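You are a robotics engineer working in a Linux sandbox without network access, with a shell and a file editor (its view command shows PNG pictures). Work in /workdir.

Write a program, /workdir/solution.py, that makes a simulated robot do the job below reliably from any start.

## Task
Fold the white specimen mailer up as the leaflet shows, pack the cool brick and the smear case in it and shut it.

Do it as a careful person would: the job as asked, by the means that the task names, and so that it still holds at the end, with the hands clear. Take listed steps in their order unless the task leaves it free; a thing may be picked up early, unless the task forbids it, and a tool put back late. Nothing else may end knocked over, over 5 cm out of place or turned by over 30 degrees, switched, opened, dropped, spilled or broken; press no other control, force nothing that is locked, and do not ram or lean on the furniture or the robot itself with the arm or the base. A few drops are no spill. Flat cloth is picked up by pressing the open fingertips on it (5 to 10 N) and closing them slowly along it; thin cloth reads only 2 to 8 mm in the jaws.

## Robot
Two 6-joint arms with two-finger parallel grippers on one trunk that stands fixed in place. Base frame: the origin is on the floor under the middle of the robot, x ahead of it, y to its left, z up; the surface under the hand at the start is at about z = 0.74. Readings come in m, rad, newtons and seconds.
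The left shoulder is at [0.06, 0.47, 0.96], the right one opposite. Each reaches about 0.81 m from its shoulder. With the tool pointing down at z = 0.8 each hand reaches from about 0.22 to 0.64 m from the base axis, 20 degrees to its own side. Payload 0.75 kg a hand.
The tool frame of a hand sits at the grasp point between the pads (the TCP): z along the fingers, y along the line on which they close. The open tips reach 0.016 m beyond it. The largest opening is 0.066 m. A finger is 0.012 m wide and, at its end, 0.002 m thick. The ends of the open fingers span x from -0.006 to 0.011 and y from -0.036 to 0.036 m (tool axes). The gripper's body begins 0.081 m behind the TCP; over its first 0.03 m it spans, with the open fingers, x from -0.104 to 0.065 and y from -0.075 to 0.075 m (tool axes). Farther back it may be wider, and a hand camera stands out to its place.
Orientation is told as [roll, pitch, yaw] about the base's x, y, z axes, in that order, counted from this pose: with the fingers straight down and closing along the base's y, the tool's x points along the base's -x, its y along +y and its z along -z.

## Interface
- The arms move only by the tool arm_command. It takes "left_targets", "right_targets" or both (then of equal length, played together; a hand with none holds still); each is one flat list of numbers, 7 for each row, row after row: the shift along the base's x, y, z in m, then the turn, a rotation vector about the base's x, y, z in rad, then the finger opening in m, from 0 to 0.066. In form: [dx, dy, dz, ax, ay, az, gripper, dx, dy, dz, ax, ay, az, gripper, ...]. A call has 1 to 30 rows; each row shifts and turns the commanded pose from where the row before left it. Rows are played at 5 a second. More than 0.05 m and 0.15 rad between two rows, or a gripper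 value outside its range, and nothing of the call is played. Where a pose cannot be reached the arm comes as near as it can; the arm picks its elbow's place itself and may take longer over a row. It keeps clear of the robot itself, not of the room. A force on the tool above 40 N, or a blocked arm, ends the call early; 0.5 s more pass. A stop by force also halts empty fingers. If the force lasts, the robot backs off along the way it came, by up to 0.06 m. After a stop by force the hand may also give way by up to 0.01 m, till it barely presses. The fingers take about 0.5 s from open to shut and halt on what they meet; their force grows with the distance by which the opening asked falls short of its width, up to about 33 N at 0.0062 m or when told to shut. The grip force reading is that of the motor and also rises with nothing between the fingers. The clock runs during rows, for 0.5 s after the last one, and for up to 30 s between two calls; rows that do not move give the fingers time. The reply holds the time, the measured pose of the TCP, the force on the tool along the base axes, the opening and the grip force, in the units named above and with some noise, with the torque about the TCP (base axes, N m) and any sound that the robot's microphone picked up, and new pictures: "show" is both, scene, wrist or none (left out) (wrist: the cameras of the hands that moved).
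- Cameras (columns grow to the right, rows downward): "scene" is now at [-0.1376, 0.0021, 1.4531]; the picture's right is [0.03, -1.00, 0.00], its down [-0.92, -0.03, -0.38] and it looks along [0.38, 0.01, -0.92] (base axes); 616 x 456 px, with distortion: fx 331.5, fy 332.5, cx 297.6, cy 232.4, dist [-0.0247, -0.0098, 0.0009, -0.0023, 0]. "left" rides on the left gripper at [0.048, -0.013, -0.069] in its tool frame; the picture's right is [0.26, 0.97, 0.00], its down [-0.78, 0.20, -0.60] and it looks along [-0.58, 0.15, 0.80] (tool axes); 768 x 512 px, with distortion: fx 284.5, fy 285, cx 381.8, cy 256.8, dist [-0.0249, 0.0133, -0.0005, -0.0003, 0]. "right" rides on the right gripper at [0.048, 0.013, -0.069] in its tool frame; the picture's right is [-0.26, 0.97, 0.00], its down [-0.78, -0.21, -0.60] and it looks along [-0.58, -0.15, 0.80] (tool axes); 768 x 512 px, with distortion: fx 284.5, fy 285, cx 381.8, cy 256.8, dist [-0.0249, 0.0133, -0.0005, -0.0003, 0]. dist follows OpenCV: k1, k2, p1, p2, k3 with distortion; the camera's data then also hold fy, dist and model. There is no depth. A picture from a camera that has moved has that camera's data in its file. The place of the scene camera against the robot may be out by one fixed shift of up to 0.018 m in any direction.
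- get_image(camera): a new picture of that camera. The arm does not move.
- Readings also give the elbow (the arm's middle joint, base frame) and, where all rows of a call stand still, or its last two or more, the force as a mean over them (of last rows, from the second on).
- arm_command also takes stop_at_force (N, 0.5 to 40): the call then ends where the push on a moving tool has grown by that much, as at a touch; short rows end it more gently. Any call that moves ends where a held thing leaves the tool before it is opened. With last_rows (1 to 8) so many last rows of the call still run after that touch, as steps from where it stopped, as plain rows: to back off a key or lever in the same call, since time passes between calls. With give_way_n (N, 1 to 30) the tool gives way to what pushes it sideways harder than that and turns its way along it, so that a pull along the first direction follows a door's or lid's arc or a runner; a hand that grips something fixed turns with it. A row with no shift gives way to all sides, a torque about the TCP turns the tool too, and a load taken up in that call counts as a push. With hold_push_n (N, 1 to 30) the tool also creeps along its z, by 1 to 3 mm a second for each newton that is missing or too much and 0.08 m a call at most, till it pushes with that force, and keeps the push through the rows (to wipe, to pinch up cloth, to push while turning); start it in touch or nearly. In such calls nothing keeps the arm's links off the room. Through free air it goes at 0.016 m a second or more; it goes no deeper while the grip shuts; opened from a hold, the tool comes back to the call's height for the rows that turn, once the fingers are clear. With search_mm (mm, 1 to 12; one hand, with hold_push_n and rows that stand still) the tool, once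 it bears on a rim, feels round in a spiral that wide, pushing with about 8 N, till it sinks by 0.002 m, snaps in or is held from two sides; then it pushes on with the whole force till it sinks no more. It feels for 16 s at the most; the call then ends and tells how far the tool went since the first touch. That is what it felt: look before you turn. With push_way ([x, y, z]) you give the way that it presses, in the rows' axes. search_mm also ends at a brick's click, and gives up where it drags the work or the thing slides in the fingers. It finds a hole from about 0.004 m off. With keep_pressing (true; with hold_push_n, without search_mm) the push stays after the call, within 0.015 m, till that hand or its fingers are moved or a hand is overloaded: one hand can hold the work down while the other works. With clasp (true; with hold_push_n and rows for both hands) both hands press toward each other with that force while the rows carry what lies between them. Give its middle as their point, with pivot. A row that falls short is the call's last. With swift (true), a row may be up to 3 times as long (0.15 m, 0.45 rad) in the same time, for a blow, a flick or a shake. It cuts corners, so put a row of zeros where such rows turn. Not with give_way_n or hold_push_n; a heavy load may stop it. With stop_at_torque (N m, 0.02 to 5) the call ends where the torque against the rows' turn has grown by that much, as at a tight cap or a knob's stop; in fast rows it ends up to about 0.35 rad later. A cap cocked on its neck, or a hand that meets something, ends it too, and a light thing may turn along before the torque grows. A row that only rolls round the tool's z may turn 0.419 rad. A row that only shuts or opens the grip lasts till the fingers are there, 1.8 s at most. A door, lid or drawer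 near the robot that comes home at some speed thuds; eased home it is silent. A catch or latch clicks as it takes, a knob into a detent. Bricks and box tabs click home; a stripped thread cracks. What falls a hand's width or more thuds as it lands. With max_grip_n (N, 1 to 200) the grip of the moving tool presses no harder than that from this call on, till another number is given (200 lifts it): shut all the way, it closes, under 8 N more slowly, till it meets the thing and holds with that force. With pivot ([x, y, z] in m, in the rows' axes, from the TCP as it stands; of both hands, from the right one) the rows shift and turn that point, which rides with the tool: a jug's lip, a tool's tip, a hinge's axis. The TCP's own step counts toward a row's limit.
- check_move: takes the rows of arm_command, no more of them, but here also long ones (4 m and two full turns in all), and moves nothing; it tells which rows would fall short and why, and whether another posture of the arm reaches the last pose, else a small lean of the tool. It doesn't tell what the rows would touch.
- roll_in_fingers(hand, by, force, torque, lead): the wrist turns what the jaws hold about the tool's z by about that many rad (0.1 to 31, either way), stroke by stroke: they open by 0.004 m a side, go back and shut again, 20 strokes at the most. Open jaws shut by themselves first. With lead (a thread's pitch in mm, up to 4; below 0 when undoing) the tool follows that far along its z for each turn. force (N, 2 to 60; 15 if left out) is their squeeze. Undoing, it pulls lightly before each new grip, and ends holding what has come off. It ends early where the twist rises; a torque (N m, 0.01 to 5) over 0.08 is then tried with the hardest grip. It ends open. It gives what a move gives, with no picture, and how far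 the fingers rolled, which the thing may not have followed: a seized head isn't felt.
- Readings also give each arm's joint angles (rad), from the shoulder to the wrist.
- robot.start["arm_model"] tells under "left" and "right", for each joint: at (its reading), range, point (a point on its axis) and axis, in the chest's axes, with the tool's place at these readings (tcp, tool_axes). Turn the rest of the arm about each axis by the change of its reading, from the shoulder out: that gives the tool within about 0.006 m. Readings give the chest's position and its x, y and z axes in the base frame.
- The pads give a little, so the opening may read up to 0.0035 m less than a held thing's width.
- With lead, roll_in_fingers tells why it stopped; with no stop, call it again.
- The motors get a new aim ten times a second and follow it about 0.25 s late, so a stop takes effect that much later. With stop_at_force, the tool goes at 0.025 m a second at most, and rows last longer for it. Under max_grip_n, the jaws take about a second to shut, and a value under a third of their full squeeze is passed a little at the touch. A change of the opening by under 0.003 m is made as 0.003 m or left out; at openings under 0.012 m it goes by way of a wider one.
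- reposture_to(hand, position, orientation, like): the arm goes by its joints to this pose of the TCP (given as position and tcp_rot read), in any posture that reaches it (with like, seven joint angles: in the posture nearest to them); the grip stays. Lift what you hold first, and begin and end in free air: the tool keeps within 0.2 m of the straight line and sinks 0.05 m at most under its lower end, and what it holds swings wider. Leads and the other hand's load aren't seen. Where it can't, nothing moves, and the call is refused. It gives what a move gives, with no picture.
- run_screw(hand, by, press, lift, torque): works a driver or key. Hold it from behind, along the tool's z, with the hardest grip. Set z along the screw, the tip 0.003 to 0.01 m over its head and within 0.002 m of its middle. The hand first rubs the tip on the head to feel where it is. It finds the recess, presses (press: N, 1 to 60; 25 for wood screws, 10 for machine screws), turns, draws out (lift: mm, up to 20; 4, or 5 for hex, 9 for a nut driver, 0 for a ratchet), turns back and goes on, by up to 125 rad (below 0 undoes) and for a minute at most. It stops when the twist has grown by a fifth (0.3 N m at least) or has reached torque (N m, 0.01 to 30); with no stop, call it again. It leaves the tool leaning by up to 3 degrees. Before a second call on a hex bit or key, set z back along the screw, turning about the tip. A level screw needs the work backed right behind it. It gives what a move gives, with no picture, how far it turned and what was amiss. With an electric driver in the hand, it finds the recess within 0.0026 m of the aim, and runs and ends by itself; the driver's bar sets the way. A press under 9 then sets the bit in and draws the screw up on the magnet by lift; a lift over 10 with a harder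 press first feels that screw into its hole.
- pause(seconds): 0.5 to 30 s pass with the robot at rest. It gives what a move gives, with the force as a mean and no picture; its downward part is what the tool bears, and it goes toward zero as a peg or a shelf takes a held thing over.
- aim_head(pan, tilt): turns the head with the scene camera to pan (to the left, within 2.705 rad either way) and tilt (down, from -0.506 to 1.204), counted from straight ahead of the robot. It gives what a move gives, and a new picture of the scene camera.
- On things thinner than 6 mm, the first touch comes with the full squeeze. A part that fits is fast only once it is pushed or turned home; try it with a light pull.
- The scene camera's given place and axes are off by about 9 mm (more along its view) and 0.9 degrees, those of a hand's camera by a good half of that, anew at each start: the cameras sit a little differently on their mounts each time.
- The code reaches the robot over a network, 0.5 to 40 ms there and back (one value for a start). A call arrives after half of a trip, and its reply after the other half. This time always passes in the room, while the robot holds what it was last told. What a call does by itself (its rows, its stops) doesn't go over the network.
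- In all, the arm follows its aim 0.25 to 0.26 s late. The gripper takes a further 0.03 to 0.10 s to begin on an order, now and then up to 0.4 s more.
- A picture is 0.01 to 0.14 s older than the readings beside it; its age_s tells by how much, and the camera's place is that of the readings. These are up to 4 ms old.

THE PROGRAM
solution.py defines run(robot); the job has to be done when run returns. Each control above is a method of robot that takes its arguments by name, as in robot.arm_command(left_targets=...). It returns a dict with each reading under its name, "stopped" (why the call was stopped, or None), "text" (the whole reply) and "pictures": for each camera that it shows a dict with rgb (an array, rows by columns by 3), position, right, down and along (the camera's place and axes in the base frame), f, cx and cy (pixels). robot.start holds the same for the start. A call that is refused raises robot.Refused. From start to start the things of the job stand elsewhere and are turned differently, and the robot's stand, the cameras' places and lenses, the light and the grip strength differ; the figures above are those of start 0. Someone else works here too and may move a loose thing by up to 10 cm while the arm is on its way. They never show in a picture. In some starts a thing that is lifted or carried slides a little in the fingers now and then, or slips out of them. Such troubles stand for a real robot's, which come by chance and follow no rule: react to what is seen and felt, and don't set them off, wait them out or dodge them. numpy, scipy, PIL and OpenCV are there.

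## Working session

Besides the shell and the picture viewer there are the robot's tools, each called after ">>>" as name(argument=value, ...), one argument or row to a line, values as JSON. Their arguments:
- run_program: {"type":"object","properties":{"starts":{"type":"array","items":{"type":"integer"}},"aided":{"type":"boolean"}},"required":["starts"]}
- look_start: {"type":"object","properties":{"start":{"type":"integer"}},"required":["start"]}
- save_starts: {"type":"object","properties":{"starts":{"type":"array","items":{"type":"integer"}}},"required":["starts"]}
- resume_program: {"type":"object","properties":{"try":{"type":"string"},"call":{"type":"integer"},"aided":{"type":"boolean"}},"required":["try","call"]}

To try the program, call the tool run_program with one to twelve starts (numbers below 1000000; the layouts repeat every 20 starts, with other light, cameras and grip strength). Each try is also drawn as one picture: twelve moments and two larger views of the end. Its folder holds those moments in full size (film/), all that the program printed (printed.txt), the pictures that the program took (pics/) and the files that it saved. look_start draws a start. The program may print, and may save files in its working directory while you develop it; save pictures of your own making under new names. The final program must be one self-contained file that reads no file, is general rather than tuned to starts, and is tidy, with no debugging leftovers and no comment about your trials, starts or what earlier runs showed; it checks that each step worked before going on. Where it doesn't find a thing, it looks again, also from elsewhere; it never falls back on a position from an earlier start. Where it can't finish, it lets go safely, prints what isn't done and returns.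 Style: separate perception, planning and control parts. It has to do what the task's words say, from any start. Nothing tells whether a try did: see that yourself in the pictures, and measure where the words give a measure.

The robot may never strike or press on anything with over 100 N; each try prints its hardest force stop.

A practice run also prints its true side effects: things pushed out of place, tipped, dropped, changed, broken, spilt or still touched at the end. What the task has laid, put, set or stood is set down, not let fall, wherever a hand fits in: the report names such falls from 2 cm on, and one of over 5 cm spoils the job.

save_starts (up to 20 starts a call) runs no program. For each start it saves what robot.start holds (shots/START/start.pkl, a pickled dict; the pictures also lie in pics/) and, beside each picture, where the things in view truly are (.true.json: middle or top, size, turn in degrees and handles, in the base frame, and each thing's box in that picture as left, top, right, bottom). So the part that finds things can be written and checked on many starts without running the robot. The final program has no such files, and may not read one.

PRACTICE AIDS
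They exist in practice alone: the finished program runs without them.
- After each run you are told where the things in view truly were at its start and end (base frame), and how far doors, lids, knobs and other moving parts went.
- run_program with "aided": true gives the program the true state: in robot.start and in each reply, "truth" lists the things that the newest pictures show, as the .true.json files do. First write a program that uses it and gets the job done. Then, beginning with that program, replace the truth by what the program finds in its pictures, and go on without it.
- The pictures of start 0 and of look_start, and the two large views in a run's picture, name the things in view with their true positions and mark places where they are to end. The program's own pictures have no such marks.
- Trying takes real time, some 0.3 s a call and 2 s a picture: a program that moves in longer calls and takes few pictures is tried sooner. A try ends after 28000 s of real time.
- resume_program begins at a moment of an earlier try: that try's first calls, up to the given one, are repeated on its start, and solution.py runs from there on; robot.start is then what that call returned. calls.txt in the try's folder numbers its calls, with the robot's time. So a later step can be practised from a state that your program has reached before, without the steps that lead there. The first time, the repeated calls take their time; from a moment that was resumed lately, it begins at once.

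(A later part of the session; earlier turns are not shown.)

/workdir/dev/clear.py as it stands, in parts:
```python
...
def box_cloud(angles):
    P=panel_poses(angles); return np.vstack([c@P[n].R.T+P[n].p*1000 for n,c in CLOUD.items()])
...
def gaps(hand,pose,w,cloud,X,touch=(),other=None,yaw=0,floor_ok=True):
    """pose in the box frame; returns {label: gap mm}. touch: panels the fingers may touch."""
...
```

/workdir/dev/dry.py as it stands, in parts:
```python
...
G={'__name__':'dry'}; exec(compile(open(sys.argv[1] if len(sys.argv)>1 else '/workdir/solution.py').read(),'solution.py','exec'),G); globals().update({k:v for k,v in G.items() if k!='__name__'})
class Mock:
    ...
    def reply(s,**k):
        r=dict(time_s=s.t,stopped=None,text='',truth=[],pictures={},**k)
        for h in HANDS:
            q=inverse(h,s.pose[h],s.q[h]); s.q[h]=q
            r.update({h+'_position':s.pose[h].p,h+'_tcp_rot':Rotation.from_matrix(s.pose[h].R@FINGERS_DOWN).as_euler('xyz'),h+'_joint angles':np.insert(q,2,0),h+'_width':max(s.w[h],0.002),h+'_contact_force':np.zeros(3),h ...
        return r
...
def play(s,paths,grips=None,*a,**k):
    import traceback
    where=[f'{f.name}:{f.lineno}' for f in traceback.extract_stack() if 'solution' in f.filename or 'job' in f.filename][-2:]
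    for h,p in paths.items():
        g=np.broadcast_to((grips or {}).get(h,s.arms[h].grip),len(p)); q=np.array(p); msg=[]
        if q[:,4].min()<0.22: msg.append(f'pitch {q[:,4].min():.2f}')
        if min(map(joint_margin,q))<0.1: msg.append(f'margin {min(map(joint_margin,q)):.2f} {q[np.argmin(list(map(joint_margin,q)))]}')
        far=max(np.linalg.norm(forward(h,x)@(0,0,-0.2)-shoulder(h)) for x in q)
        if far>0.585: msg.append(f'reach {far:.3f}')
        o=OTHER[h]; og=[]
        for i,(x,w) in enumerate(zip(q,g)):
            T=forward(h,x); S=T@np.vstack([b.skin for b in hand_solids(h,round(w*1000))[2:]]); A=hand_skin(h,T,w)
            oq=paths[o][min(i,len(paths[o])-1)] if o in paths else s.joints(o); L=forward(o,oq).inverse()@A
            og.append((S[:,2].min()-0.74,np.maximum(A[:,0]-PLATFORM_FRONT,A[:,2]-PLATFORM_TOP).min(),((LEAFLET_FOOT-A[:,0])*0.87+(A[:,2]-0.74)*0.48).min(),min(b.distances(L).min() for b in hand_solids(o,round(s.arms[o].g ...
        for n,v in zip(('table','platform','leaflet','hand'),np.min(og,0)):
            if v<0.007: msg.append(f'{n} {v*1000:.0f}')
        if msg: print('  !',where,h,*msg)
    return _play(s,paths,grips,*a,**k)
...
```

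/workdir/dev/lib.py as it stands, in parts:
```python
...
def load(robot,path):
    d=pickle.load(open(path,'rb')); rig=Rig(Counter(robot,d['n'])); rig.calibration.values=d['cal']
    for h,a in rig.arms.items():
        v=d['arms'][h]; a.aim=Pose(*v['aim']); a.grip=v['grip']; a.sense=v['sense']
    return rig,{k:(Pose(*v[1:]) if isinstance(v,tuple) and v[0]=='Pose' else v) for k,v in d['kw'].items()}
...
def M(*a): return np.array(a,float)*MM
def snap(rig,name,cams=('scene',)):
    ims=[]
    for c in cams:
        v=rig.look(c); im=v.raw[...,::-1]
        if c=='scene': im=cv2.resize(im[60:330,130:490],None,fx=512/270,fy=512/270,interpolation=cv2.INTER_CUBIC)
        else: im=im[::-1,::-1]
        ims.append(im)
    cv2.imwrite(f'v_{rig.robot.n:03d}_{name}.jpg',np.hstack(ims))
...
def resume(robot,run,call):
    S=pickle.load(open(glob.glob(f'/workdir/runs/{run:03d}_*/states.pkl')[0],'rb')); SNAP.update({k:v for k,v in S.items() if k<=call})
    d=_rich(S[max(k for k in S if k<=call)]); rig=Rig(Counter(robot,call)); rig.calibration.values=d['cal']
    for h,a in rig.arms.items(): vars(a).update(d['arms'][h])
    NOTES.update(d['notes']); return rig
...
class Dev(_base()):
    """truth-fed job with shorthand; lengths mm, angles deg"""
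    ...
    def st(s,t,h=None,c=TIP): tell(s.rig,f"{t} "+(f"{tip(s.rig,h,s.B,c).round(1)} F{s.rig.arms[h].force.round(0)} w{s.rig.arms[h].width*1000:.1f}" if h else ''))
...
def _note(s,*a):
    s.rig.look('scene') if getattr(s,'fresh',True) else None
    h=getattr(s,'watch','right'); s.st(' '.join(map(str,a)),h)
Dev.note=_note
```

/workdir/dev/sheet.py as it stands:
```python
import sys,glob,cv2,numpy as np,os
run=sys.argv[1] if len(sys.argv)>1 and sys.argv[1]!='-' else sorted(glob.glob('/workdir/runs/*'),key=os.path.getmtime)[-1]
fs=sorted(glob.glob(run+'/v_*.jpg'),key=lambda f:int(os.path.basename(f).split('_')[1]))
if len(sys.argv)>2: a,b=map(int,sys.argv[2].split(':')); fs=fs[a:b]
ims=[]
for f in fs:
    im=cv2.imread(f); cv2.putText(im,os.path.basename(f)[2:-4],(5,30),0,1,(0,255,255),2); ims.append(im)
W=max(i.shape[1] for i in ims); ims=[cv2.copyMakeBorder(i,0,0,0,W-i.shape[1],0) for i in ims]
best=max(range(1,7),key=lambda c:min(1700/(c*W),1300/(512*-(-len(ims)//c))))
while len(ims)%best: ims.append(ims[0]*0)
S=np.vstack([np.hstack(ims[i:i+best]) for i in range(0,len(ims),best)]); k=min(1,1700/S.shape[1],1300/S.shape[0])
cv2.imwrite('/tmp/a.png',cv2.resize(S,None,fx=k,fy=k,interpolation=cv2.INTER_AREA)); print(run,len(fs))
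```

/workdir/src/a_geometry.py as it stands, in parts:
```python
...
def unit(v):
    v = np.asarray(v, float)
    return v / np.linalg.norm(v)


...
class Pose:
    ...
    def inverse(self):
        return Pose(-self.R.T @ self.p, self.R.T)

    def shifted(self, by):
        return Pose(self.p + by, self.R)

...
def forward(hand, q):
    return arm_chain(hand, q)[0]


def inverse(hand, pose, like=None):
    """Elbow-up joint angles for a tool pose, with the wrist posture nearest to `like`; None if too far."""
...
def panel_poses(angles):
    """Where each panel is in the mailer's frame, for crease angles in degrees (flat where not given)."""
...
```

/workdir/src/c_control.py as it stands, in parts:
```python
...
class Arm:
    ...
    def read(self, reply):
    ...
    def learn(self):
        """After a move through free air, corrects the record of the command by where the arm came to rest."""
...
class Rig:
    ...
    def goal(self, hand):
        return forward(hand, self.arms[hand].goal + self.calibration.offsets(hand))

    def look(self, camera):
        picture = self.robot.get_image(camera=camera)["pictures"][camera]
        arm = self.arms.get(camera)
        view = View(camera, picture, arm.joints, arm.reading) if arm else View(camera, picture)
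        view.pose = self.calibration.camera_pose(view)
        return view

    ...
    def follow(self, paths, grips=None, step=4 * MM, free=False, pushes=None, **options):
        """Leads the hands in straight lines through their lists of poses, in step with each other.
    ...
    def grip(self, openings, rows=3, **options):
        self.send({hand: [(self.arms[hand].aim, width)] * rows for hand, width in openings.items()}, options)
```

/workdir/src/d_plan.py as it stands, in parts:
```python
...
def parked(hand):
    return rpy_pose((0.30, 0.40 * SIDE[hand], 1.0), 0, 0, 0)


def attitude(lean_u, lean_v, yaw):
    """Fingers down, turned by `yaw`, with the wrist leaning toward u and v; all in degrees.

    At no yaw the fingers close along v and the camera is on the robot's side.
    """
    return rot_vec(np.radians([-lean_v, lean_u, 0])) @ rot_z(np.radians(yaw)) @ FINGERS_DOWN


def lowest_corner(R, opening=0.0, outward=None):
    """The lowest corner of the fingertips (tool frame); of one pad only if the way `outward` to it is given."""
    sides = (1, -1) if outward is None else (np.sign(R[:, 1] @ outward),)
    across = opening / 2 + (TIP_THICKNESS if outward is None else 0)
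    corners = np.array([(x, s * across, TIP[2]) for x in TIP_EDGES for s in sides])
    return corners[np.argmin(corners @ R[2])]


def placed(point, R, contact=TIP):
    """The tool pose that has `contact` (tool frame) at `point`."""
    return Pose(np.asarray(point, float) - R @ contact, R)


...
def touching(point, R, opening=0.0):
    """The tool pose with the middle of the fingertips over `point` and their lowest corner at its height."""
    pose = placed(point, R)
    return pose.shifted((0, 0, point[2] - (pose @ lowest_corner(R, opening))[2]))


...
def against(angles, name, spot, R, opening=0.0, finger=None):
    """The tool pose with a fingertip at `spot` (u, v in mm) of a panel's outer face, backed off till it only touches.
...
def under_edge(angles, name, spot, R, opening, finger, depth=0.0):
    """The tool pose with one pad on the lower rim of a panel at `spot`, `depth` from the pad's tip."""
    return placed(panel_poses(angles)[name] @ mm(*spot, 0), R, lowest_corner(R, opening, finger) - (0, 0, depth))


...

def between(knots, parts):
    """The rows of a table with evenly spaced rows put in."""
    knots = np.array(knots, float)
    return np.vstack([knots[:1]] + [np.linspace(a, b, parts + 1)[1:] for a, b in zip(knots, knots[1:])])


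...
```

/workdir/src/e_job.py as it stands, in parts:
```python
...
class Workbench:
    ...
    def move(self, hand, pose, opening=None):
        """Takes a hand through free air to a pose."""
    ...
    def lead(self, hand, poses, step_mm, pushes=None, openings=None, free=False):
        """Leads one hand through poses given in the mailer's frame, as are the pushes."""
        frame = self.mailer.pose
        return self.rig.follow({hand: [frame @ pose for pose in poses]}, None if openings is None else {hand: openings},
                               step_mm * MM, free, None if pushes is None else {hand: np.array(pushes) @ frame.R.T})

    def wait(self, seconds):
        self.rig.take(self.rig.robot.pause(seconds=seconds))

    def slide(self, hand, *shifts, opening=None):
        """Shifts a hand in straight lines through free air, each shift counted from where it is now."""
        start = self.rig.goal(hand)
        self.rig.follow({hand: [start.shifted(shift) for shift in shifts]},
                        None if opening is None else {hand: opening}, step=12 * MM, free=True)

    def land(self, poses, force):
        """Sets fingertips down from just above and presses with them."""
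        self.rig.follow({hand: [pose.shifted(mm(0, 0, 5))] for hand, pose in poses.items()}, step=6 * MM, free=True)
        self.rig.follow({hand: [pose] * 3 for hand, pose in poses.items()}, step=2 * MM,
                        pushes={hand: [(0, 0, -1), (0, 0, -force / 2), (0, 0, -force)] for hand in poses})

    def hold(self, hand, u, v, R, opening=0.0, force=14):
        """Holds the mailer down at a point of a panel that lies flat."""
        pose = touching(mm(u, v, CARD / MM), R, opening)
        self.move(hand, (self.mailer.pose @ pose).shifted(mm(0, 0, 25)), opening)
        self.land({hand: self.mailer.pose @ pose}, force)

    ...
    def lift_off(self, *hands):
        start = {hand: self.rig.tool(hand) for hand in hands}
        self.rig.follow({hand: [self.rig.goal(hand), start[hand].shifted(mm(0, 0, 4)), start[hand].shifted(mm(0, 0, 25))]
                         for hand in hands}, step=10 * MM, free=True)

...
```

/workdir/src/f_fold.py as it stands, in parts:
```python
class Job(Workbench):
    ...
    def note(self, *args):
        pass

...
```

```bash
cd /workdir && cat >> src/f_fold.py <<'EOF'

    # ---- side walls ----

    def pry_flap(self, hand):
        """Buckles a side flap up by pushing on its end, so that the end stays off the table."""
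        s, inner = SIDE[hand], f"{hand} inner"
        out, R = np.array([0, s, 0.0]), attitude(0, 18 * s, 0)

        def rim(outer, rest):
            return under_edge(flap_angles(hand, outer, rest / 2, rest / 2), inner, (0, s * 220.4), R, 0.04, out)

        def push(outer, rest):
            return 7 * unit(s * mm(0, 98, 0) - rim(outer, rest) @ lowest_corner(R, 0.04, out))

        beside = self.mailer.pose @ rim(0, 0).shifted(mm(0, 7 * s, 1))
        self.move(hand, beside.shifted(mm(0, 0, 20)), 0.04)
        self.land({hand: beside}, 2)
        self.lead(hand, [rim(0, 0).shifted(mm(0, 0, 1))] * 3, 2, [(0, -6 * s, -2)])
        arc = ((2, 3), (4, 9), (6, 16), (5, 24), (3, 32), (1, 40), (0, 48))
        self.lead(hand, [rim(*row) for row in arc], 3, [push(*row) for row in arc])
        self.wait(3)
        self.note("pried")
        self.lead(hand, [rim(*arc[-1]), rim(*arc[-1]).shifted(0.03 * out)], 6, free=True)
        self.mailer.angles.update(flap_angles(hand, 0, 14, 3))

    def raise_flap(self, hand):
        """Slips a finger under the flap's end and lifts the outer wall up against the ears."""
        s, inner = SIDE[hand], f"{hand} inner"
        out, R = np.array([0, s, 0.0]), attitude(0, 42 * s, 0)

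        def tip(v, z):
            return placed(mm(0, s * v, z), R, lowest_corner(R, 0.04, out))

        def touch(*angles):
            return against(flap_angles(hand, *angles), inner, (-5, s * 208), R, 0.04, out)

        self.lead(hand, [tip(240, 25), tip(230, 8)], 8, free=True)
        self.lead(hand, [tip(228, 3)], 3, free=True)
        self.lead(hand, [tip(205, 3)], 3, [-2 * out])
        self.lead(hand, [touch(*row) for row in ((5, 18, 6), (20, 20, 8), (40, 21, 9), (55, 21, 9), (70, 21, 9), (85, 21, 9),
                                                 (90, 26, 12), (90, 36, 15))], 7)
        self.note("up")
        self.wait(5)
        self.lead(hand, [touch(*row) for row in ((85, 24, 7), (60, 22, 5), (35, 18, 3))], 12, free=True)
        self.slide(hand, -0.03 * self.rig.goal(hand).R[:, 2])
        self.mailer.angles.update(flap_angles(hand, 48, 24, 6))

    def roll_flap(self, hand):
        """Rolls the inner wall over with one finger while the other backs the outer wall, and squeezes it home."""
        s, inner = SIDE[hand], f"{hand} inner"
        inward, lean_u = np.array([0, -s, 0.0]), -22

        def touch(outer, top, bend, lean):
            return against(flap_angles(hand, outer, top, bend), inner, (-12, s * 208), attitude(lean_u, s * lean, 0), 0.056, inward)

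        def straddle(top, bend, lean):
            R, point = attitude(lean_u, s * lean, 0), panel_poses(flap_angles(hand, 90, top, bend))[inner] @ mm(-12, s * 208, 0)
            opening = max((100.6 * MM - s * point[1]) / np.cos(np.radians(lean)), 0.008)
            return placed(point, R, lowest_corner(R, opening, inward)), opening

        path = [touch(*row) for row in ((35, 18, 3, 15), (60, 24, 8, 15), (88, 25, 9, 15), (90, 38, 15, 15), (90, 55, 15, 15),
                                        (90, 70, 15, 10))]
        self.move(hand, self.mailer.pose @ path[0].shifted(mm(0, 0, 25)), 0.056)
        self.lead(hand, path[:1], 8, free=True)
        self.lead(hand, path[1:], 6)
        self.note("over")
        for part in (((80, 20, 8),), ((90, 30, 5),), ((90, 45, 3),), ((90, 60, 0),), ((90, 75, 0), (90, 88, 0))):
            poses, openings = zip(*[straddle(*row) for row in part])
            self.lead(hand, poses, 3, openings=openings)
            self.note(part[-1])
        self.rig.grip({hand: 0.0})
        self.note("shut")
        self.rig.grip({hand: 0.03})
        self.slide(hand, mm(0, 0, 70))
        self.note("open")
EOF
python3 - <<'EOF'
s=open('/workdir/src/d_plan.py').read()
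s=s.replace('''def between(''','''def flap_angles(side, outer, top, inner):
    return {f"{side} outer": outer, f"{side} top": top, f"{side} inner": inner}


def between(''')
open('/workdir/src/d_plan.py','w').write(s)
s=open('/workdir/dev/lib.py').read()
s=s.replace("""    s.rig.look('scene') if getattr(s,'fresh',True) else None
    h=getattr(s,'watch','right'); s.st(' '.join(map(str,a)),h)""","""    h=getattr(s,'watch','right'); why=s.rig.reply.get('stopped') or ''; snd=[l for l in s.rig.reply['text'].split('\\n') if 'sound' in l.lower() or 'heard' in l.lower()]
    cams=getattr(s,'cams',('scene',)); name=str(a[0]).replace(' ','')[:12]
    if getattr(s,'snaps',False): snap(s.rig,name,cams)
    else:
        for c in cams: s.rig.look(c)
    s.st(' '.join(map(str,a))+' '+why[:30]+' '.join(snd),h)""")
open('/workdir/dev/lib.py','w').write(s)
EOF
cat > solution.py <<'EOF'
exec(open('/workdir/dev/lib.py').read())
def run(robot):
    rig=resume(robot,56,210); d=Dev(rig)
    hand='right'; s=SIDE[hand]; other=OTHER[hand]; d.watch=hand
    d.hold(other,-15,-s*32,attitude(0,-s*22,-s*90)); d.see()
    d.pry_flap(hand); d.see('right top'); d.raise_flap(hand); d.see('right outer','right top','right inner','front','back')
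    d.snaps=True; d.cams=(hand,)
    d.roll_flap(hand)
    d.lift_off('left'); d.move('right',parked('right')); d.see('right outer','right top','right inner','front','back'); snap(rig,'end')
    a=rig.arms['right']; T=rig.goal('right'); rig.follow({'right':[T.shifted(M(80,0,0))]},step=0.004,stop_at_force=0.5); print(rig.reply['stopped'],a.reading.p*1000)
    d.wait(1); print(a.reading.p*1000); p0=a.aim.p.copy()
    rig.follow({'right':[rig.goal('right').shifted(M(0,0,20)),rig.goal('right').shifted(M(20,10,20))]},step=0.004); p1=a.aim.p.copy(); a.learn(); print('aim was off by',(a.aim.p-p1)*1000)
EOF
python3 dev/dry.py
```

```text
  ! ['run:8', 'lead:39'] right pitch 0.22
None [ 378.85 -399.38  998.65]
[ 378.85 -399.38  998.65]
aim was off by [0. 0. 0.]
dry ok 32 calls 0.5 s
```

```bash
cd /workdir && python3 - <<'EOF'
s=open('dev/dry.py').read()
s=s.replace("        if msg: print('  !',where,h,*msg)","""        N=G['NOTES']
        if callable(N.get('B')) and N['B']() is not None:
            cl=box_cloud(N['A']()); Bi=N['B']().inverse(); W={}
            for x,w in list(zip(q,g))[::2]+[(q[-1],g[-1])]:
                for k,v in gaps(h,Bi@forward(h,x),w*1000,cl,0.4).items():
                    if '/' in k and k.split('/')[1] not in ('table','platform') and (k[0]!='f' or k.split('/')[1] in ('lid','tuck','RW','LW') and 'wing' not in names and 'lid' not in names and 'back' not in names and 'square' not in names): W[k]=min(W.get(k,99),v)
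            msg+=[f'{k}={v:.0f}' for k,v in W.items() if v<5]
        if msg: print('  !',where,h,*msg)""")
s=s.replace("    where=[f'{f.name}:{f.lineno}' for f in traceback.extract_stack() if 'solution' in f.filename or 'job' in f.filename][-2:]","    where=[f'{f.name}:{f.lineno}' for f in traceback.extract_stack() if ('solution' in f.filename or 'job' in f.filename or '/f_' in f.filename or '/g_' in f.filename) and f.name!='lead'][-2:]; names=' '.join(where)")
open('dev/dry.py','w').write(s)
EOF
python3 dev/dry.py
```

```text
Traceback (most recent call last):
  File "/workdir/dev/dry.py", line 76, in <module>
    t=time.time(); G['run'](m); print('dry ok',m.t,'calls',round(time.time()-t,1),'s')
                   ~~~~~~~~^^^
  File "solution.py", line 5, in run
    d.hold(other,-15,-s*32,attitude(0,-s*22,-s*90)); d.see()
    ~~~~~~^^^^^^^^^^^^^^^^^^^^^^^^^^^^^^^^^^^^^^^^^
  File "/workdir/src/e_job.py", line 60, in hold
    self.move(hand, (self.mailer.pose @ pose).shifted(mm(0, 0, 25)), opening)
    ~~~~~~~~~^^^^^^^^^^^^^^^^^^^^^^^^^^^^^^^^^^^^^^^^^^^^^^^^^^^^^^^^^^^^^^^^
  File "/workdir/src/e_job.py", line 33, in move
    if not self.rig.swing(hand, path, opening):
           ~~~~~~~~~~~~~~^^^^^^^^^^^^^^^^^^^^^
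  File "/workdir/src/c_control.py", line 193, in swing
    return self.play({hand: joint_path[1:-1] + tail}, {hand: opening})
           ~~~~~~~~~^^^^^^^^^^^^^^^^^^^^^^^^^^^^^^^^^^^^^^^^^^^^^^^^^^
  File "/workdir/dev/dry.py", line 65, in play
    return _play(s,paths,grips,*a,**k)
TypeError: dry._wrap.<locals>.g() argument after ** must be a mapping, not str
```

```bash
cd /workdir && sed -i 's/for k,v in gaps(h,Bi/for kk,v in gaps(h,Bi/; s/if .\/. in k and k.split(.\/.)\[1\] not in (.table.,.platform.) and (k\[0\]!=.f. or k.split/if "\/" in kk and kk.split("\/")[1] not in ("table","platform") and (kk[0]!="f" or kk.split/; s/W\[k\]=min(W.get(k,99),v)/W[kk]=min(W.get(kk,99),v)/' dev/dry.py && python3 dev/dry.py
```

```text
  ! ['run:8', 'roll_flap:251'] right pitch 0.22
  ! ['run:8', 'roll_flap:256'] right body/RI=4
  ! ['run:8', 'roll_flap:256'] right body/RI=2
  ! ['run:8', 'roll_flap:256'] right body/RI=-4
None [ 378.85 -399.38  998.65]
[ 378.85 -399.38  998.65]
aim was off by [0. 0. 0.]
dry ok 32 calls 0.6 s
```

```bash
cd /workdir && sed -i 's/np.array(\[0, -s, 0.0\]), -22/np.array([0, -s, 0.0]), -18/' src/f_fold.py && python3 dev/dry.py
```

```text
  ! ['run:8', 'roll_flap:256'] right hand 6 body/RI=3
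  ! ['run:8', 'roll_flap:256'] right body/RI=-4
None [ 378.85 -399.38  998.65]
[ 378.85 -399.38  998.65]
aim was off by [0. 0. 0.]
dry ok 32 calls 0.6 s
```

>>> resume_program(
  try="runs/056_start12",
  call=210,
  aided=true,
)

```text
start 12: the program ran to its end; ended at 577 s after 50 calls; force stops 0; side effects: none; picture: runs/057_start12/film.png
truly, at the start (base frame, m): white specimen mailer middle [0.336, 0.004, 0.741], turned -88.0 degrees; cool brick middle [0.305, 0.377, 0.748], turned -115.0 degrees; white specimen mailer inside top [0.34, 0.004, 0.743], turned -88.0 degrees; smear case middle [0.434, -0.285, 0.748], turned 118.0 degrees; white specimen mailer left inner wall middle [0.328, 0.195, 0.741], turned to 0.0 degrees (shut 90.0, open 0.0); white specimen mailer left wall top middle [0.329, 0.164, 0.741], turned to 0.0 degrees (shut 90.0, open 0.0); white specimen mailer left outer wall middle [0.331, 0.131, 0.741], turned to -0.0 degrees (shut 90.0, open 0.0); white specimen mailer left back ear middle [0.415, 0.127, 0.741], turned to 0.0 degrees (shut 90.0, open 0.0); white specimen mailer left front ear middle [0.247, 0.12, 0.741], turned to -0.0 degrees (shut 90.0, open 0.0); white specimen mailer left lid wing middle [0.502, 0.119, 0.741], turned to 0.0 degrees (shut 90.0, open 0.0); white specimen mailer right front ear middle [0.257, -0.119, 0.741], turned to -0.0 degrees (shut 90.0, open 0.0); white specimen mailer back wall middle [0.421, 0.007, 0.741], turned to -0.0 degrees (shut 90.0, open 0.0); white specimen mailer right outer wall middle [0.341, -0.123, 0.741], turned to -0.0 degrees (shut 90.0, open 0.0); white specimen mailer front wall middle [0.251, 0.0, 0.741], turned to 0.0 degrees (shut 90.0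, open 0.0); white specimen mailer right wall top middle [0.342, -0.156, 0.741], turned to 0.0 degrees (shut 90.0, open 0.0); white specimen mailer right inner wall middle [0.344, -0.188, 0.741], turned to 0.0 degrees (shut 90.0, open 0.0)
truly, at the end (base frame, m): white specimen mailer middle [0.399, 0.01, 0.741], turned -87.0 degrees; cool brick middle [0.305, 0.377, 0.748], turned -115.0 degrees; white specimen mailer inside top [0.403, 0.01, 0.743], turned -87.0 degrees; smear case middle [0.363, -0.47, 0.748], turned -180.0 degrees; white specimen mailer front wall middle [0.341, 0.007, 0.77], turned to 86.9 degrees (shut 90.0, open 0.0); white specimen mailer back wall middle [0.457, 0.013, 0.771], turned to 86.4 degrees (shut 90.0, open 0.0); white specimen mailer left front ear middle [0.361, 0.103, 0.77], turned to 89.9 degrees (shut 90.0, open 0.0); white specimen mailer left back ear middle [0.427, 0.106, 0.771], turned to 90.8 degrees (shut 90.0, open 0.0); white specimen mailer lid middle [0.484, 0.014, 0.848], turned to -23.7 degrees (shut 90.0, open 0.0); white specimen mailer left outer wall middle [0.392, 0.137, 0.742], turned to 0.7 degrees (shut 90.0, open 0.0); white specimen mailer right front ear middle [0.371, -0.087, 0.77], turned to 89.3 degrees (shut 90.0, open 0.0); white specimen mailer right back ear middle [0.437, -0.084, 0.771], turned to 89.4 degrees (shut 90.0, open 0.0); white specimen mailer right inner wall middle [0.405, -0.1, 0.811], turned to 35.7 degrees (shut 90.0, open 0.0); white specimen mailer left wall top middle [0.39, 0.169, 0.742], turned to 0.2 degrees (shut 90.0, open 0.0); white specimen mailer right outer wall middle [0.405, -0.106, 0.764], turned to 51.9 degrees (shut 90.0, open 0.0); white specimen mailer right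 wall top middle [0.406, -0.123, 0.791], turned to 54.5 degrees (shut 90.0, open 0.0)
truly, parts that move: white specimen mailer left inner wall turns from 90 (shut) to 0 (open) degrees: 0 at the start, 0 to 0.4 on the way, 0.3 at the end; white specimen mailer left wall top turns from 90 (shut) to 0 (open) degrees: 0 at the start, -0.3 to 0.2 on the way, 0.2 at the end; white specimen mailer left outer wall turns from 90 (shut) to 0 (open) degrees: -0 at the start, -0.4 to 0.7 on the way, 0.7 at the end; white specimen mailer left back ear turns from 90 (shut) to 0 (open) degrees: 0 at the start, -52.3 to 152.6 on the way, 90.8 at the end; white specimen mailer left front ear turns from 90 (shut) to 0 (open) degrees: -0 at the start, -25 to 151.1 on the way, 89.9 at the end; white specimen mailer left lid wing turns from 90 (shut) to 0 (open) degrees: 0 at the start, 0 to 0 on the way, -0 at the end; white specimen mailer right front ear turns from 90 (shut) to 0 (open) degrees: -0 at the start, -25 to 150.7 on the way, 89.3 at the end; white specimen mailer back wall turns from 90 (shut) to 0 (open) degrees: -0 at the start, -0 to 87.7 on the way, 86.4 at the end
box [401.8   9. ] 3.1
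#221 pried  [  -5.2 -175.2   56.8] F[ 1. -5.  1.] w40.6 back=87.6 front=87.0 LBE=90.9 LFE=90.0 RBE=90.4 RFE=89.8 RI=30.4 RT=24.7 RW=5.6 n12 [400, 10, 741] -87.0 
box [401.9  10. ] 3.1 RT=8
#229 up  [ -3.2 -44.4 109.2] F[-3. -4.  2.] w40.2 lid=-22.9 RI=27.7 RO=90.4 n12 [400, 10, 741] -87.0 
box [401.8  10. ] 3.1 RO=48 RT=24 RI=14 front=87 back=88
#238 over  [ -7.1 -77.7  66.6] F[-2. -5.  2.] w55.8 RI=30.4 RT=53.0 n12 [400, 10, 741] -87.0 
#240 (80, 20, 8)  [ -5.  -73.5  54.6] F[-4. -6.  3.] w53.0 RT=68.6 n12 [400, 10, 741] -87.0 
#242 (90, 30, 5)  [ -3.6 -75.1  41.2] F[-3. -4.  3.] w49.9 RI=29.6 RT=86.1 n12 [400, 10, 741] -87.0 
#244 (90, 45, 3)  [ -2.7 -80.1  33.5] F[-2. -4.  4.] w40.2 RI=31.9 RT=99.0 n12 [400, 10, 741] -87.0 
#246 (90, 60, 0) stopped in row 3 (right hand): [ -1.  -84.4  26.2] F[1. 2. 3.] w31.6 RI=48.2 n12 [400, 10, 741] -87.0  stopped in row 3 (right hand): the held thing left the tool; the commanded pose is now the measured one
#248 (90, 88, 0)  [ -1.5 -90.7  28.2] F[4. 5. 0.] w19.1 RBE=89.4 RI=70.2 RO=88.9 RT=92.2 n12 [400, 10, 742] -87.0 
#250 shut  [ -1.6 -90.9  28.2] F[ 5.  5. -0.] w19.1 RI=71.4 RT=91.5 n12 [400, 10, 742] -87.0 1
#253 open  [ -1.9 -90.4  96.9] F[-0.  0. -3.] w30.0 back=86.4 RI=35.7 RO=51.9 RT=54.5 n12 [399, 10, 741] -87.0 
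box [400.3  10. ] 3.0 RO=52 RT=24 RI=36 front=87 back=86
stopped in row 2 (right hand): the force on the tool changed by as much as was asked; the commanded pose now lies on the row's line, as far along as the tool got [ 298.9 -400.8  999.3]
[ 298.7 -400.3  999.2]
aim was off by [1.88 2.28 4.51]
```

```bash
cd /workdir && python3 dev/sheet.py - 2:9
```

```text
/workdir/runs/057_start12 7
```

View /tmp/a.png

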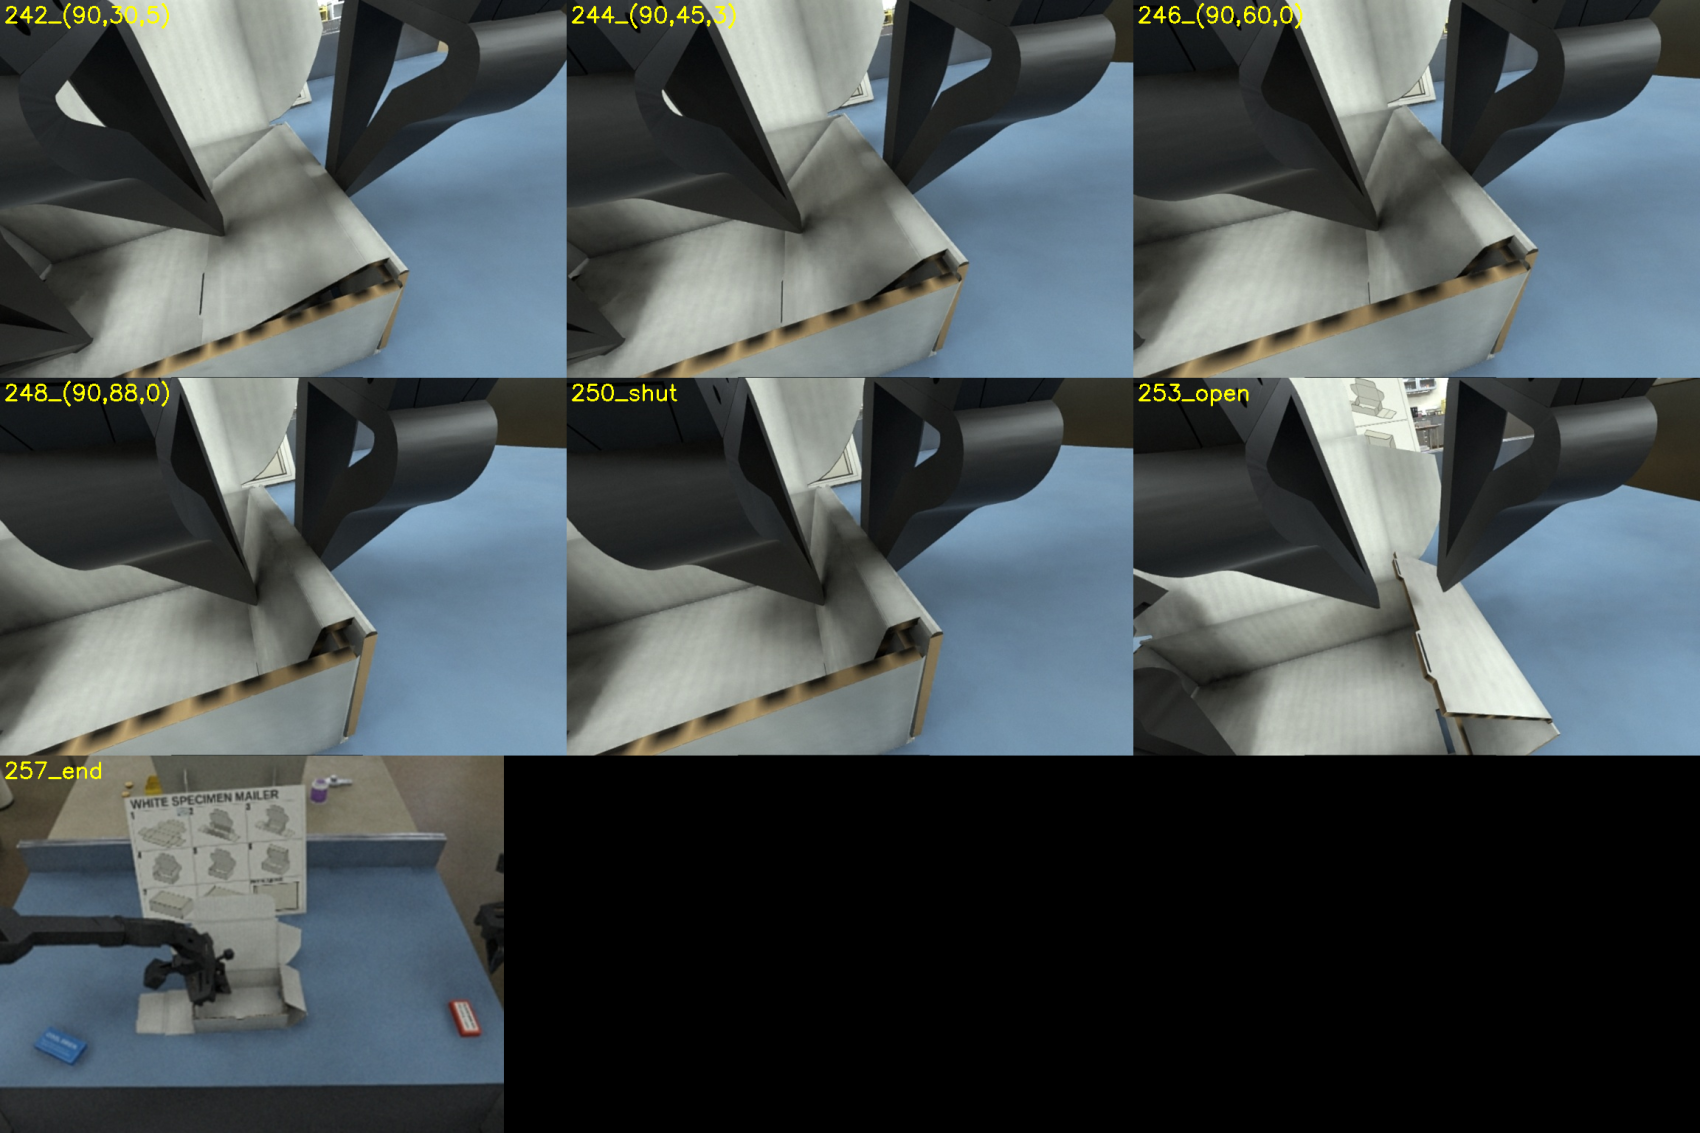

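```bash
cd /workdir && cat > solution.py <<'EOF'
exec(open('/workdir/dev/lib.py').read())
def run(robot):
    rig=resume(robot,57,242); d=Dev(rig)
    hand='right'; s=SIDE[hand]; other=OTHER[hand]; d.watch=hand; d.snaps=True; d.cams=(hand,)
    inward=np.array([0,-s,0.]); R=attitude(-18,0,0)
    def S(v,z,outer=101.5):
        w=(outer-v)*MM; return placed(M(-12,s*v,z),R,lowest_corner(R,w,inward)),w
    for part in (((55,24,104),(55,14,104),(57,6,104)),((68,6,102),),((76,6,101),),((84,6,100),)):
        P,W=zip(*[S(*k) for k in part]); d.lead(hand,P,3,openings=W); d.note(part[-1]); print(rig.reply['right_grip_force'])
    rig.grip({hand:0.0}); print(rig.reply['text'][-300:]); d.note('shut')
    rig.grip({hand:0.03}); d.slide(hand,M(0,0,90)); d.note('open')
EOF
python3 dev/dry.py
```

```text
  ! ['run:9'] right body/RI=-12
0
  ! ['run:9'] right body/RI=-12
0
  ! ['run:9'] right body/RI=-12
0
  ! ['run:9'] right body/RI=-12
0

  ! ['run:11', 'slide:48'] right body/RI=-2
dry ok 7 calls 0.1 s
```

>>> resume_program(
  try="runs/057_start12",
  call=242,
  aided=true,
)

```text
start 12: the program ran to its end; ended at 570 s after 13 calls; force stops 0; side effects: none; picture: runs/058_start12/film.png
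truly, at the start (base frame, m): white specimen mailer middle [0.336, 0.004, 0.741], turned -88.0 degrees; cool brick middle [0.305, 0.377, 0.748], turned -115.0 degrees; white specimen mailer inside top [0.34, 0.004, 0.743], turned -88.0 degrees; smear case middle [0.434, -0.285, 0.748], turned 118.0 degrees; white specimen mailer left inner wall middle [0.328, 0.195, 0.741], turned to 0.0 degrees (shut 90.0, open 0.0); white specimen mailer left wall top middle [0.329, 0.164, 0.741], turned to 0.0 degrees (shut 90.0, open 0.0); white specimen mailer left outer wall middle [0.331, 0.131, 0.741], turned to -0.0 degrees (shut 90.0, open 0.0); white specimen mailer left back ear middle [0.415, 0.127, 0.741], turned to 0.0 degrees (shut 90.0, open 0.0); white specimen mailer left front ear middle [0.247, 0.12, 0.741], turned to -0.0 degrees (shut 90.0, open 0.0); white specimen mailer left lid wing middle [0.502, 0.119, 0.741], turned to 0.0 degrees (shut 90.0, open 0.0); white specimen mailer right front ear middle [0.257, -0.119, 0.741], turned to -0.0 degrees (shut 90.0, open 0.0); white specimen mailer back wall middle [0.421, 0.007, 0.741], turned to -0.0 degrees (shut 90.0, open 0.0); white specimen mailer right outer wall middle [0.341, -0.123, 0.741], turned to -0.0 degrees (shut 90.0, open 0.0); white specimen mailer front wall middle [0.251, 0.0, 0.741], turned to 0.0 degrees (shut 90.0, open 0.0); white specimen mailer right wall top middle [0.342, -0.156, 0.741], turned to 0.0 degrees (shut 90.0, open 0.0); white specimen mailer right inner wall middle [0.344, -0.188, 0.741], turned to 0.0 degrees (shut 90.0, open 0.0)
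truly, at the end (base frame, m): white specimen mailer middle [0.402, 0.017, 0.741], turned -86.0 degrees; cool brick middle [0.305, 0.377, 0.748], turned -115.0 degrees; white specimen mailer inside top [0.406, 0.017, 0.743], turned -86.0 degrees; smear case middle [0.363, -0.47, 0.748], turned -180.0 degrees; white specimen mailer front wall middle [0.344, 0.013, 0.77], turned to 86.9 degrees (shut 90.0, open 0.0); white specimen mailer left front ear middle [0.362, 0.11, 0.77], turned to 89.7 degrees (shut 90.0, open 0.0); white specimen mailer right wall top middle [0.408, -0.078, 0.801], turned to 69.6 degrees (shut 90.0, open 0.0); white specimen mailer left back ear middle [0.428, 0.114, 0.77], turned to 90.7 degrees (shut 90.0, open 0.0); white specimen mailer back wall middle [0.459, 0.021, 0.771], turned to 86.9 degrees (shut 90.0, open 0.0); white specimen mailer right lid wing middle [0.492, -0.085, 0.85], turned to 5.5 degrees (shut 90.0, open 0.0); white specimen mailer left outer wall middle [0.393, 0.144, 0.742], turned to 0.3 degrees (shut 90.0, open 0.0); white specimen mailer right inner wall middle [0.408, -0.074, 0.773], turned to 108.9 degrees (shut 90.0, open 0.0); white specimen mailer right outer wall middle [0.408, -0.081, 0.771], turned to 89.8 degrees (shut 90.0, open 0.0); white specimen mailer right front ear middle [0.375, -0.08, 0.77], turned to 89.5 degrees (shut 90.0, open 0.0); white specimen mailer left wall top middle [0.391, 0.177, 0.742], turned to 0.2 degrees (shut 90.0, open 0.0); white specimen mailer lid middle [0.486, 0.023, 0.848], turned to -24.1 degrees (shut 90.0, open 0.0)
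truly, parts that move: white specimen mailer left inner wall turns from 90 (shut) to 0 (open) degrees: 0 at the start, 0 to 0.3 on the way, 0.3 at the end; white specimen mailer left wall top turns from 90 (shut) to 0 (open) degrees: 0 at the start, 0 to 0.2 on the way, 0.2 at the end; white specimen mailer left outer wall turns from 90 (shut) to 0 (open) degrees: -0 at the start, -0 to 0.9 on the way, 0.3 at the end; white specimen mailer left back ear turns from 90 (shut) to 0 (open) degrees: 0 at the start, 0 to 91 on the way, 90.7 at the end; white specimen mailer left front ear turns from 90 (shut) to 0 (open) degrees: -0 at the start, -0 to 90 on the way, 89.7 at the end; white specimen mailer left lid wing turns from 90 (shut) to 0 (open) degrees: 0 at the start, 0 to 0 on the way, -0 at the end; white specimen mailer right front ear turns from 90 (shut) to 0 (open) degrees: -0 at the start, -0 to 90.2 on the way, 89.5 at the end; white specimen mailer back wall turns from 90 (shut) to 0 (open) degrees: -0 at the start, -0 to 87.7 on the way, 86.9 at the end
#244 (57, 6, 104)  [ -7.3 -77.2   8.3] F[0. 2. 3.] w47.6 back=87.6 front=87.0 LBE=90.9 LFE=90.0 RBE=89.9 RFE=89.6 RI=38.8 RO=90.0 RT=98.7 RW=5.6 n12 [400, 10, 741] -87.0 
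0.9
#246 (68, 6, 102) stopped in row 2 (right hand): [ -6.1 -83.7   5.4] F[-1.  1. -2.] w32.8 RI=57.6 RO=88.8 RT=98.0 n12 [401, 11, 742] -87.0  stopped in row 2 (right hand): the held thing left the tool; the commanded pose is now the measured one
2.5
#248 (76, 6, 101) stopped in row 2 (right hand): [ -3.6 -87.8  12. ] F[-0.  0.  1.] w26.5 LO=0.9 RI=77.3 RT=85.1 n12 [402, 10, 743] -86.0 1 stopped in row 2 (right hand): the held thing left the tool; the commanded pose is now the measured one
1.6
#250 (84, 6, 100) stopped in row 3 (right hand): [ -4.8 -88.6  11.5] F[-0.  1. -0.] w16.0 RI=109.0 RO=89.8 RT=69.6 n12 [401, 17, 741] -86.0  stopped in row 3 (right hand): the held thing left the tool; the commanded pose is now the measured one
0.2
joint angles: [0.951, 0.716, 0.0, 1.543, -0.379, 0.71, 1.133]
right_elbow: [0.1999, -0.273, 1.147]
right joints allow a turn about the tool's z of: [1.92, -4.189]
chest position: [-0.0001, 0.0001, 0.9599]
chest axes: [[1.0, 0.0, 0.0], [0.0, 1.0, 0.0], [0.0, 0.0, 1.0]]
head pan, tilt: [-0.002, 0.949]
#252 shut  [ -5.5 -88.8  11.3] F[-1. -2.  0.] w8.2 RT=70.8 n12 [402, 17, 742] -86.0 
#255 open  [ -0.6 -82.2 112.3] F[-0. -0. -3.] w30.0 RT=69.6 n12 [402, 17, 741] -86.0
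```

```bash
cd /workdir && python3 dev/sheet.py - 1:6; python3 - <<'EOF'
import pickle,glob
r=pickle.load(open('/workdir/shots/12/start.pkl','rb')); print(list(r.keys()))
EOF
```

```text
/workdir/runs/058_start12 5
['stopped', 'text', 'time_s', 'left_position', 'left_tcp_rot', 'left_contact_force', 'left_torque', 'left_width', 'left_grip_force', 'left_joint angles', 'left_elbow', 'right_position', 'right_tcp_rot', 'right_contact_force', 'right_torque', 'right_width', 'right_grip_force', 'right_joint angles', 'right_elbow', 'chest position', 'chest axes', 'head pan, tilt', 'pictures', 'arm_model']
```

View /tmp/a.png

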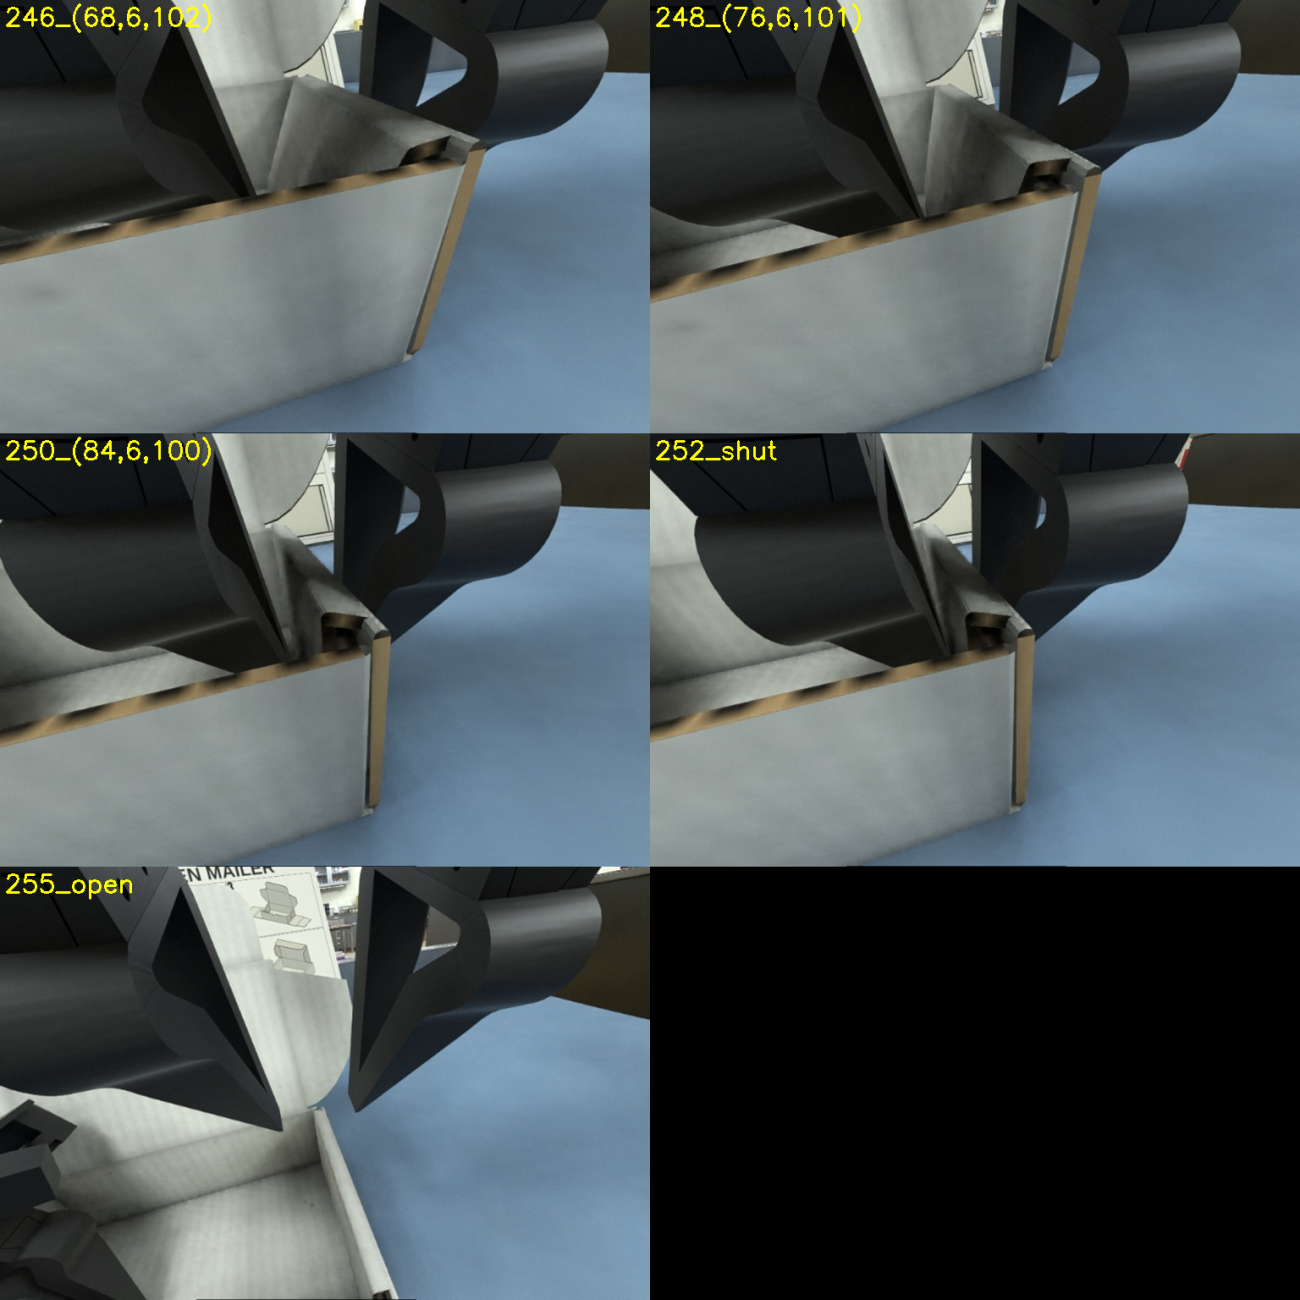

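```bash
cd /workdir && cat > solution.py <<'EOF'
exec(open('/workdir/dev/lib.py').read())
def run(robot):
    rig=resume(robot,58,255); d=Dev(rig)
    hand='right'; s=SIDE[hand]; other=OTHER[hand]; d.watch=hand; d.snaps=True; d.cams=(hand,)
    d.lift_off('left'); d.move('left',parked('left')); d.see(cams=('right',)); d.mailer.angles.update(flap_angles('right',90,70,109))
    for k,(v,z) in enumerate(((-20,40),)):
        d.move(hand,d.B@placed(M(0,v,z),attitude(0,-10,-90)),OPEN); d.note('look')
    T=touching(M(0,-92,63),attitude(0,0,90))
    d.move(hand,d.B@T.shifted(M(0,0,25)),0.0); d.land({hand:d.B@T},5); d.note(5)
    for F in (10,16,24):
        d.lead(hand,[T],2,[(0,0,-F)]); print(rig.reply['text'][:0],[k for k in rig.reply if 'sound' in k or 'hear' in k]); d.wait(3); d.note(F)
    d.lift_off(hand); d.note('off'); d.wait(10); d.note('later')
    d.move(hand,d.B@placed(M(0,-20,40),attitude(0,-10,-90)),OPEN); d.note('look')
    d.move(hand,parked(hand))
EOF
python3 dev/dry.py
```

```text
  ! ['run:5', 'lift_off:70'] left body/LW=5
 []
 []
 []
dry ok 14 calls 0.8 s
```

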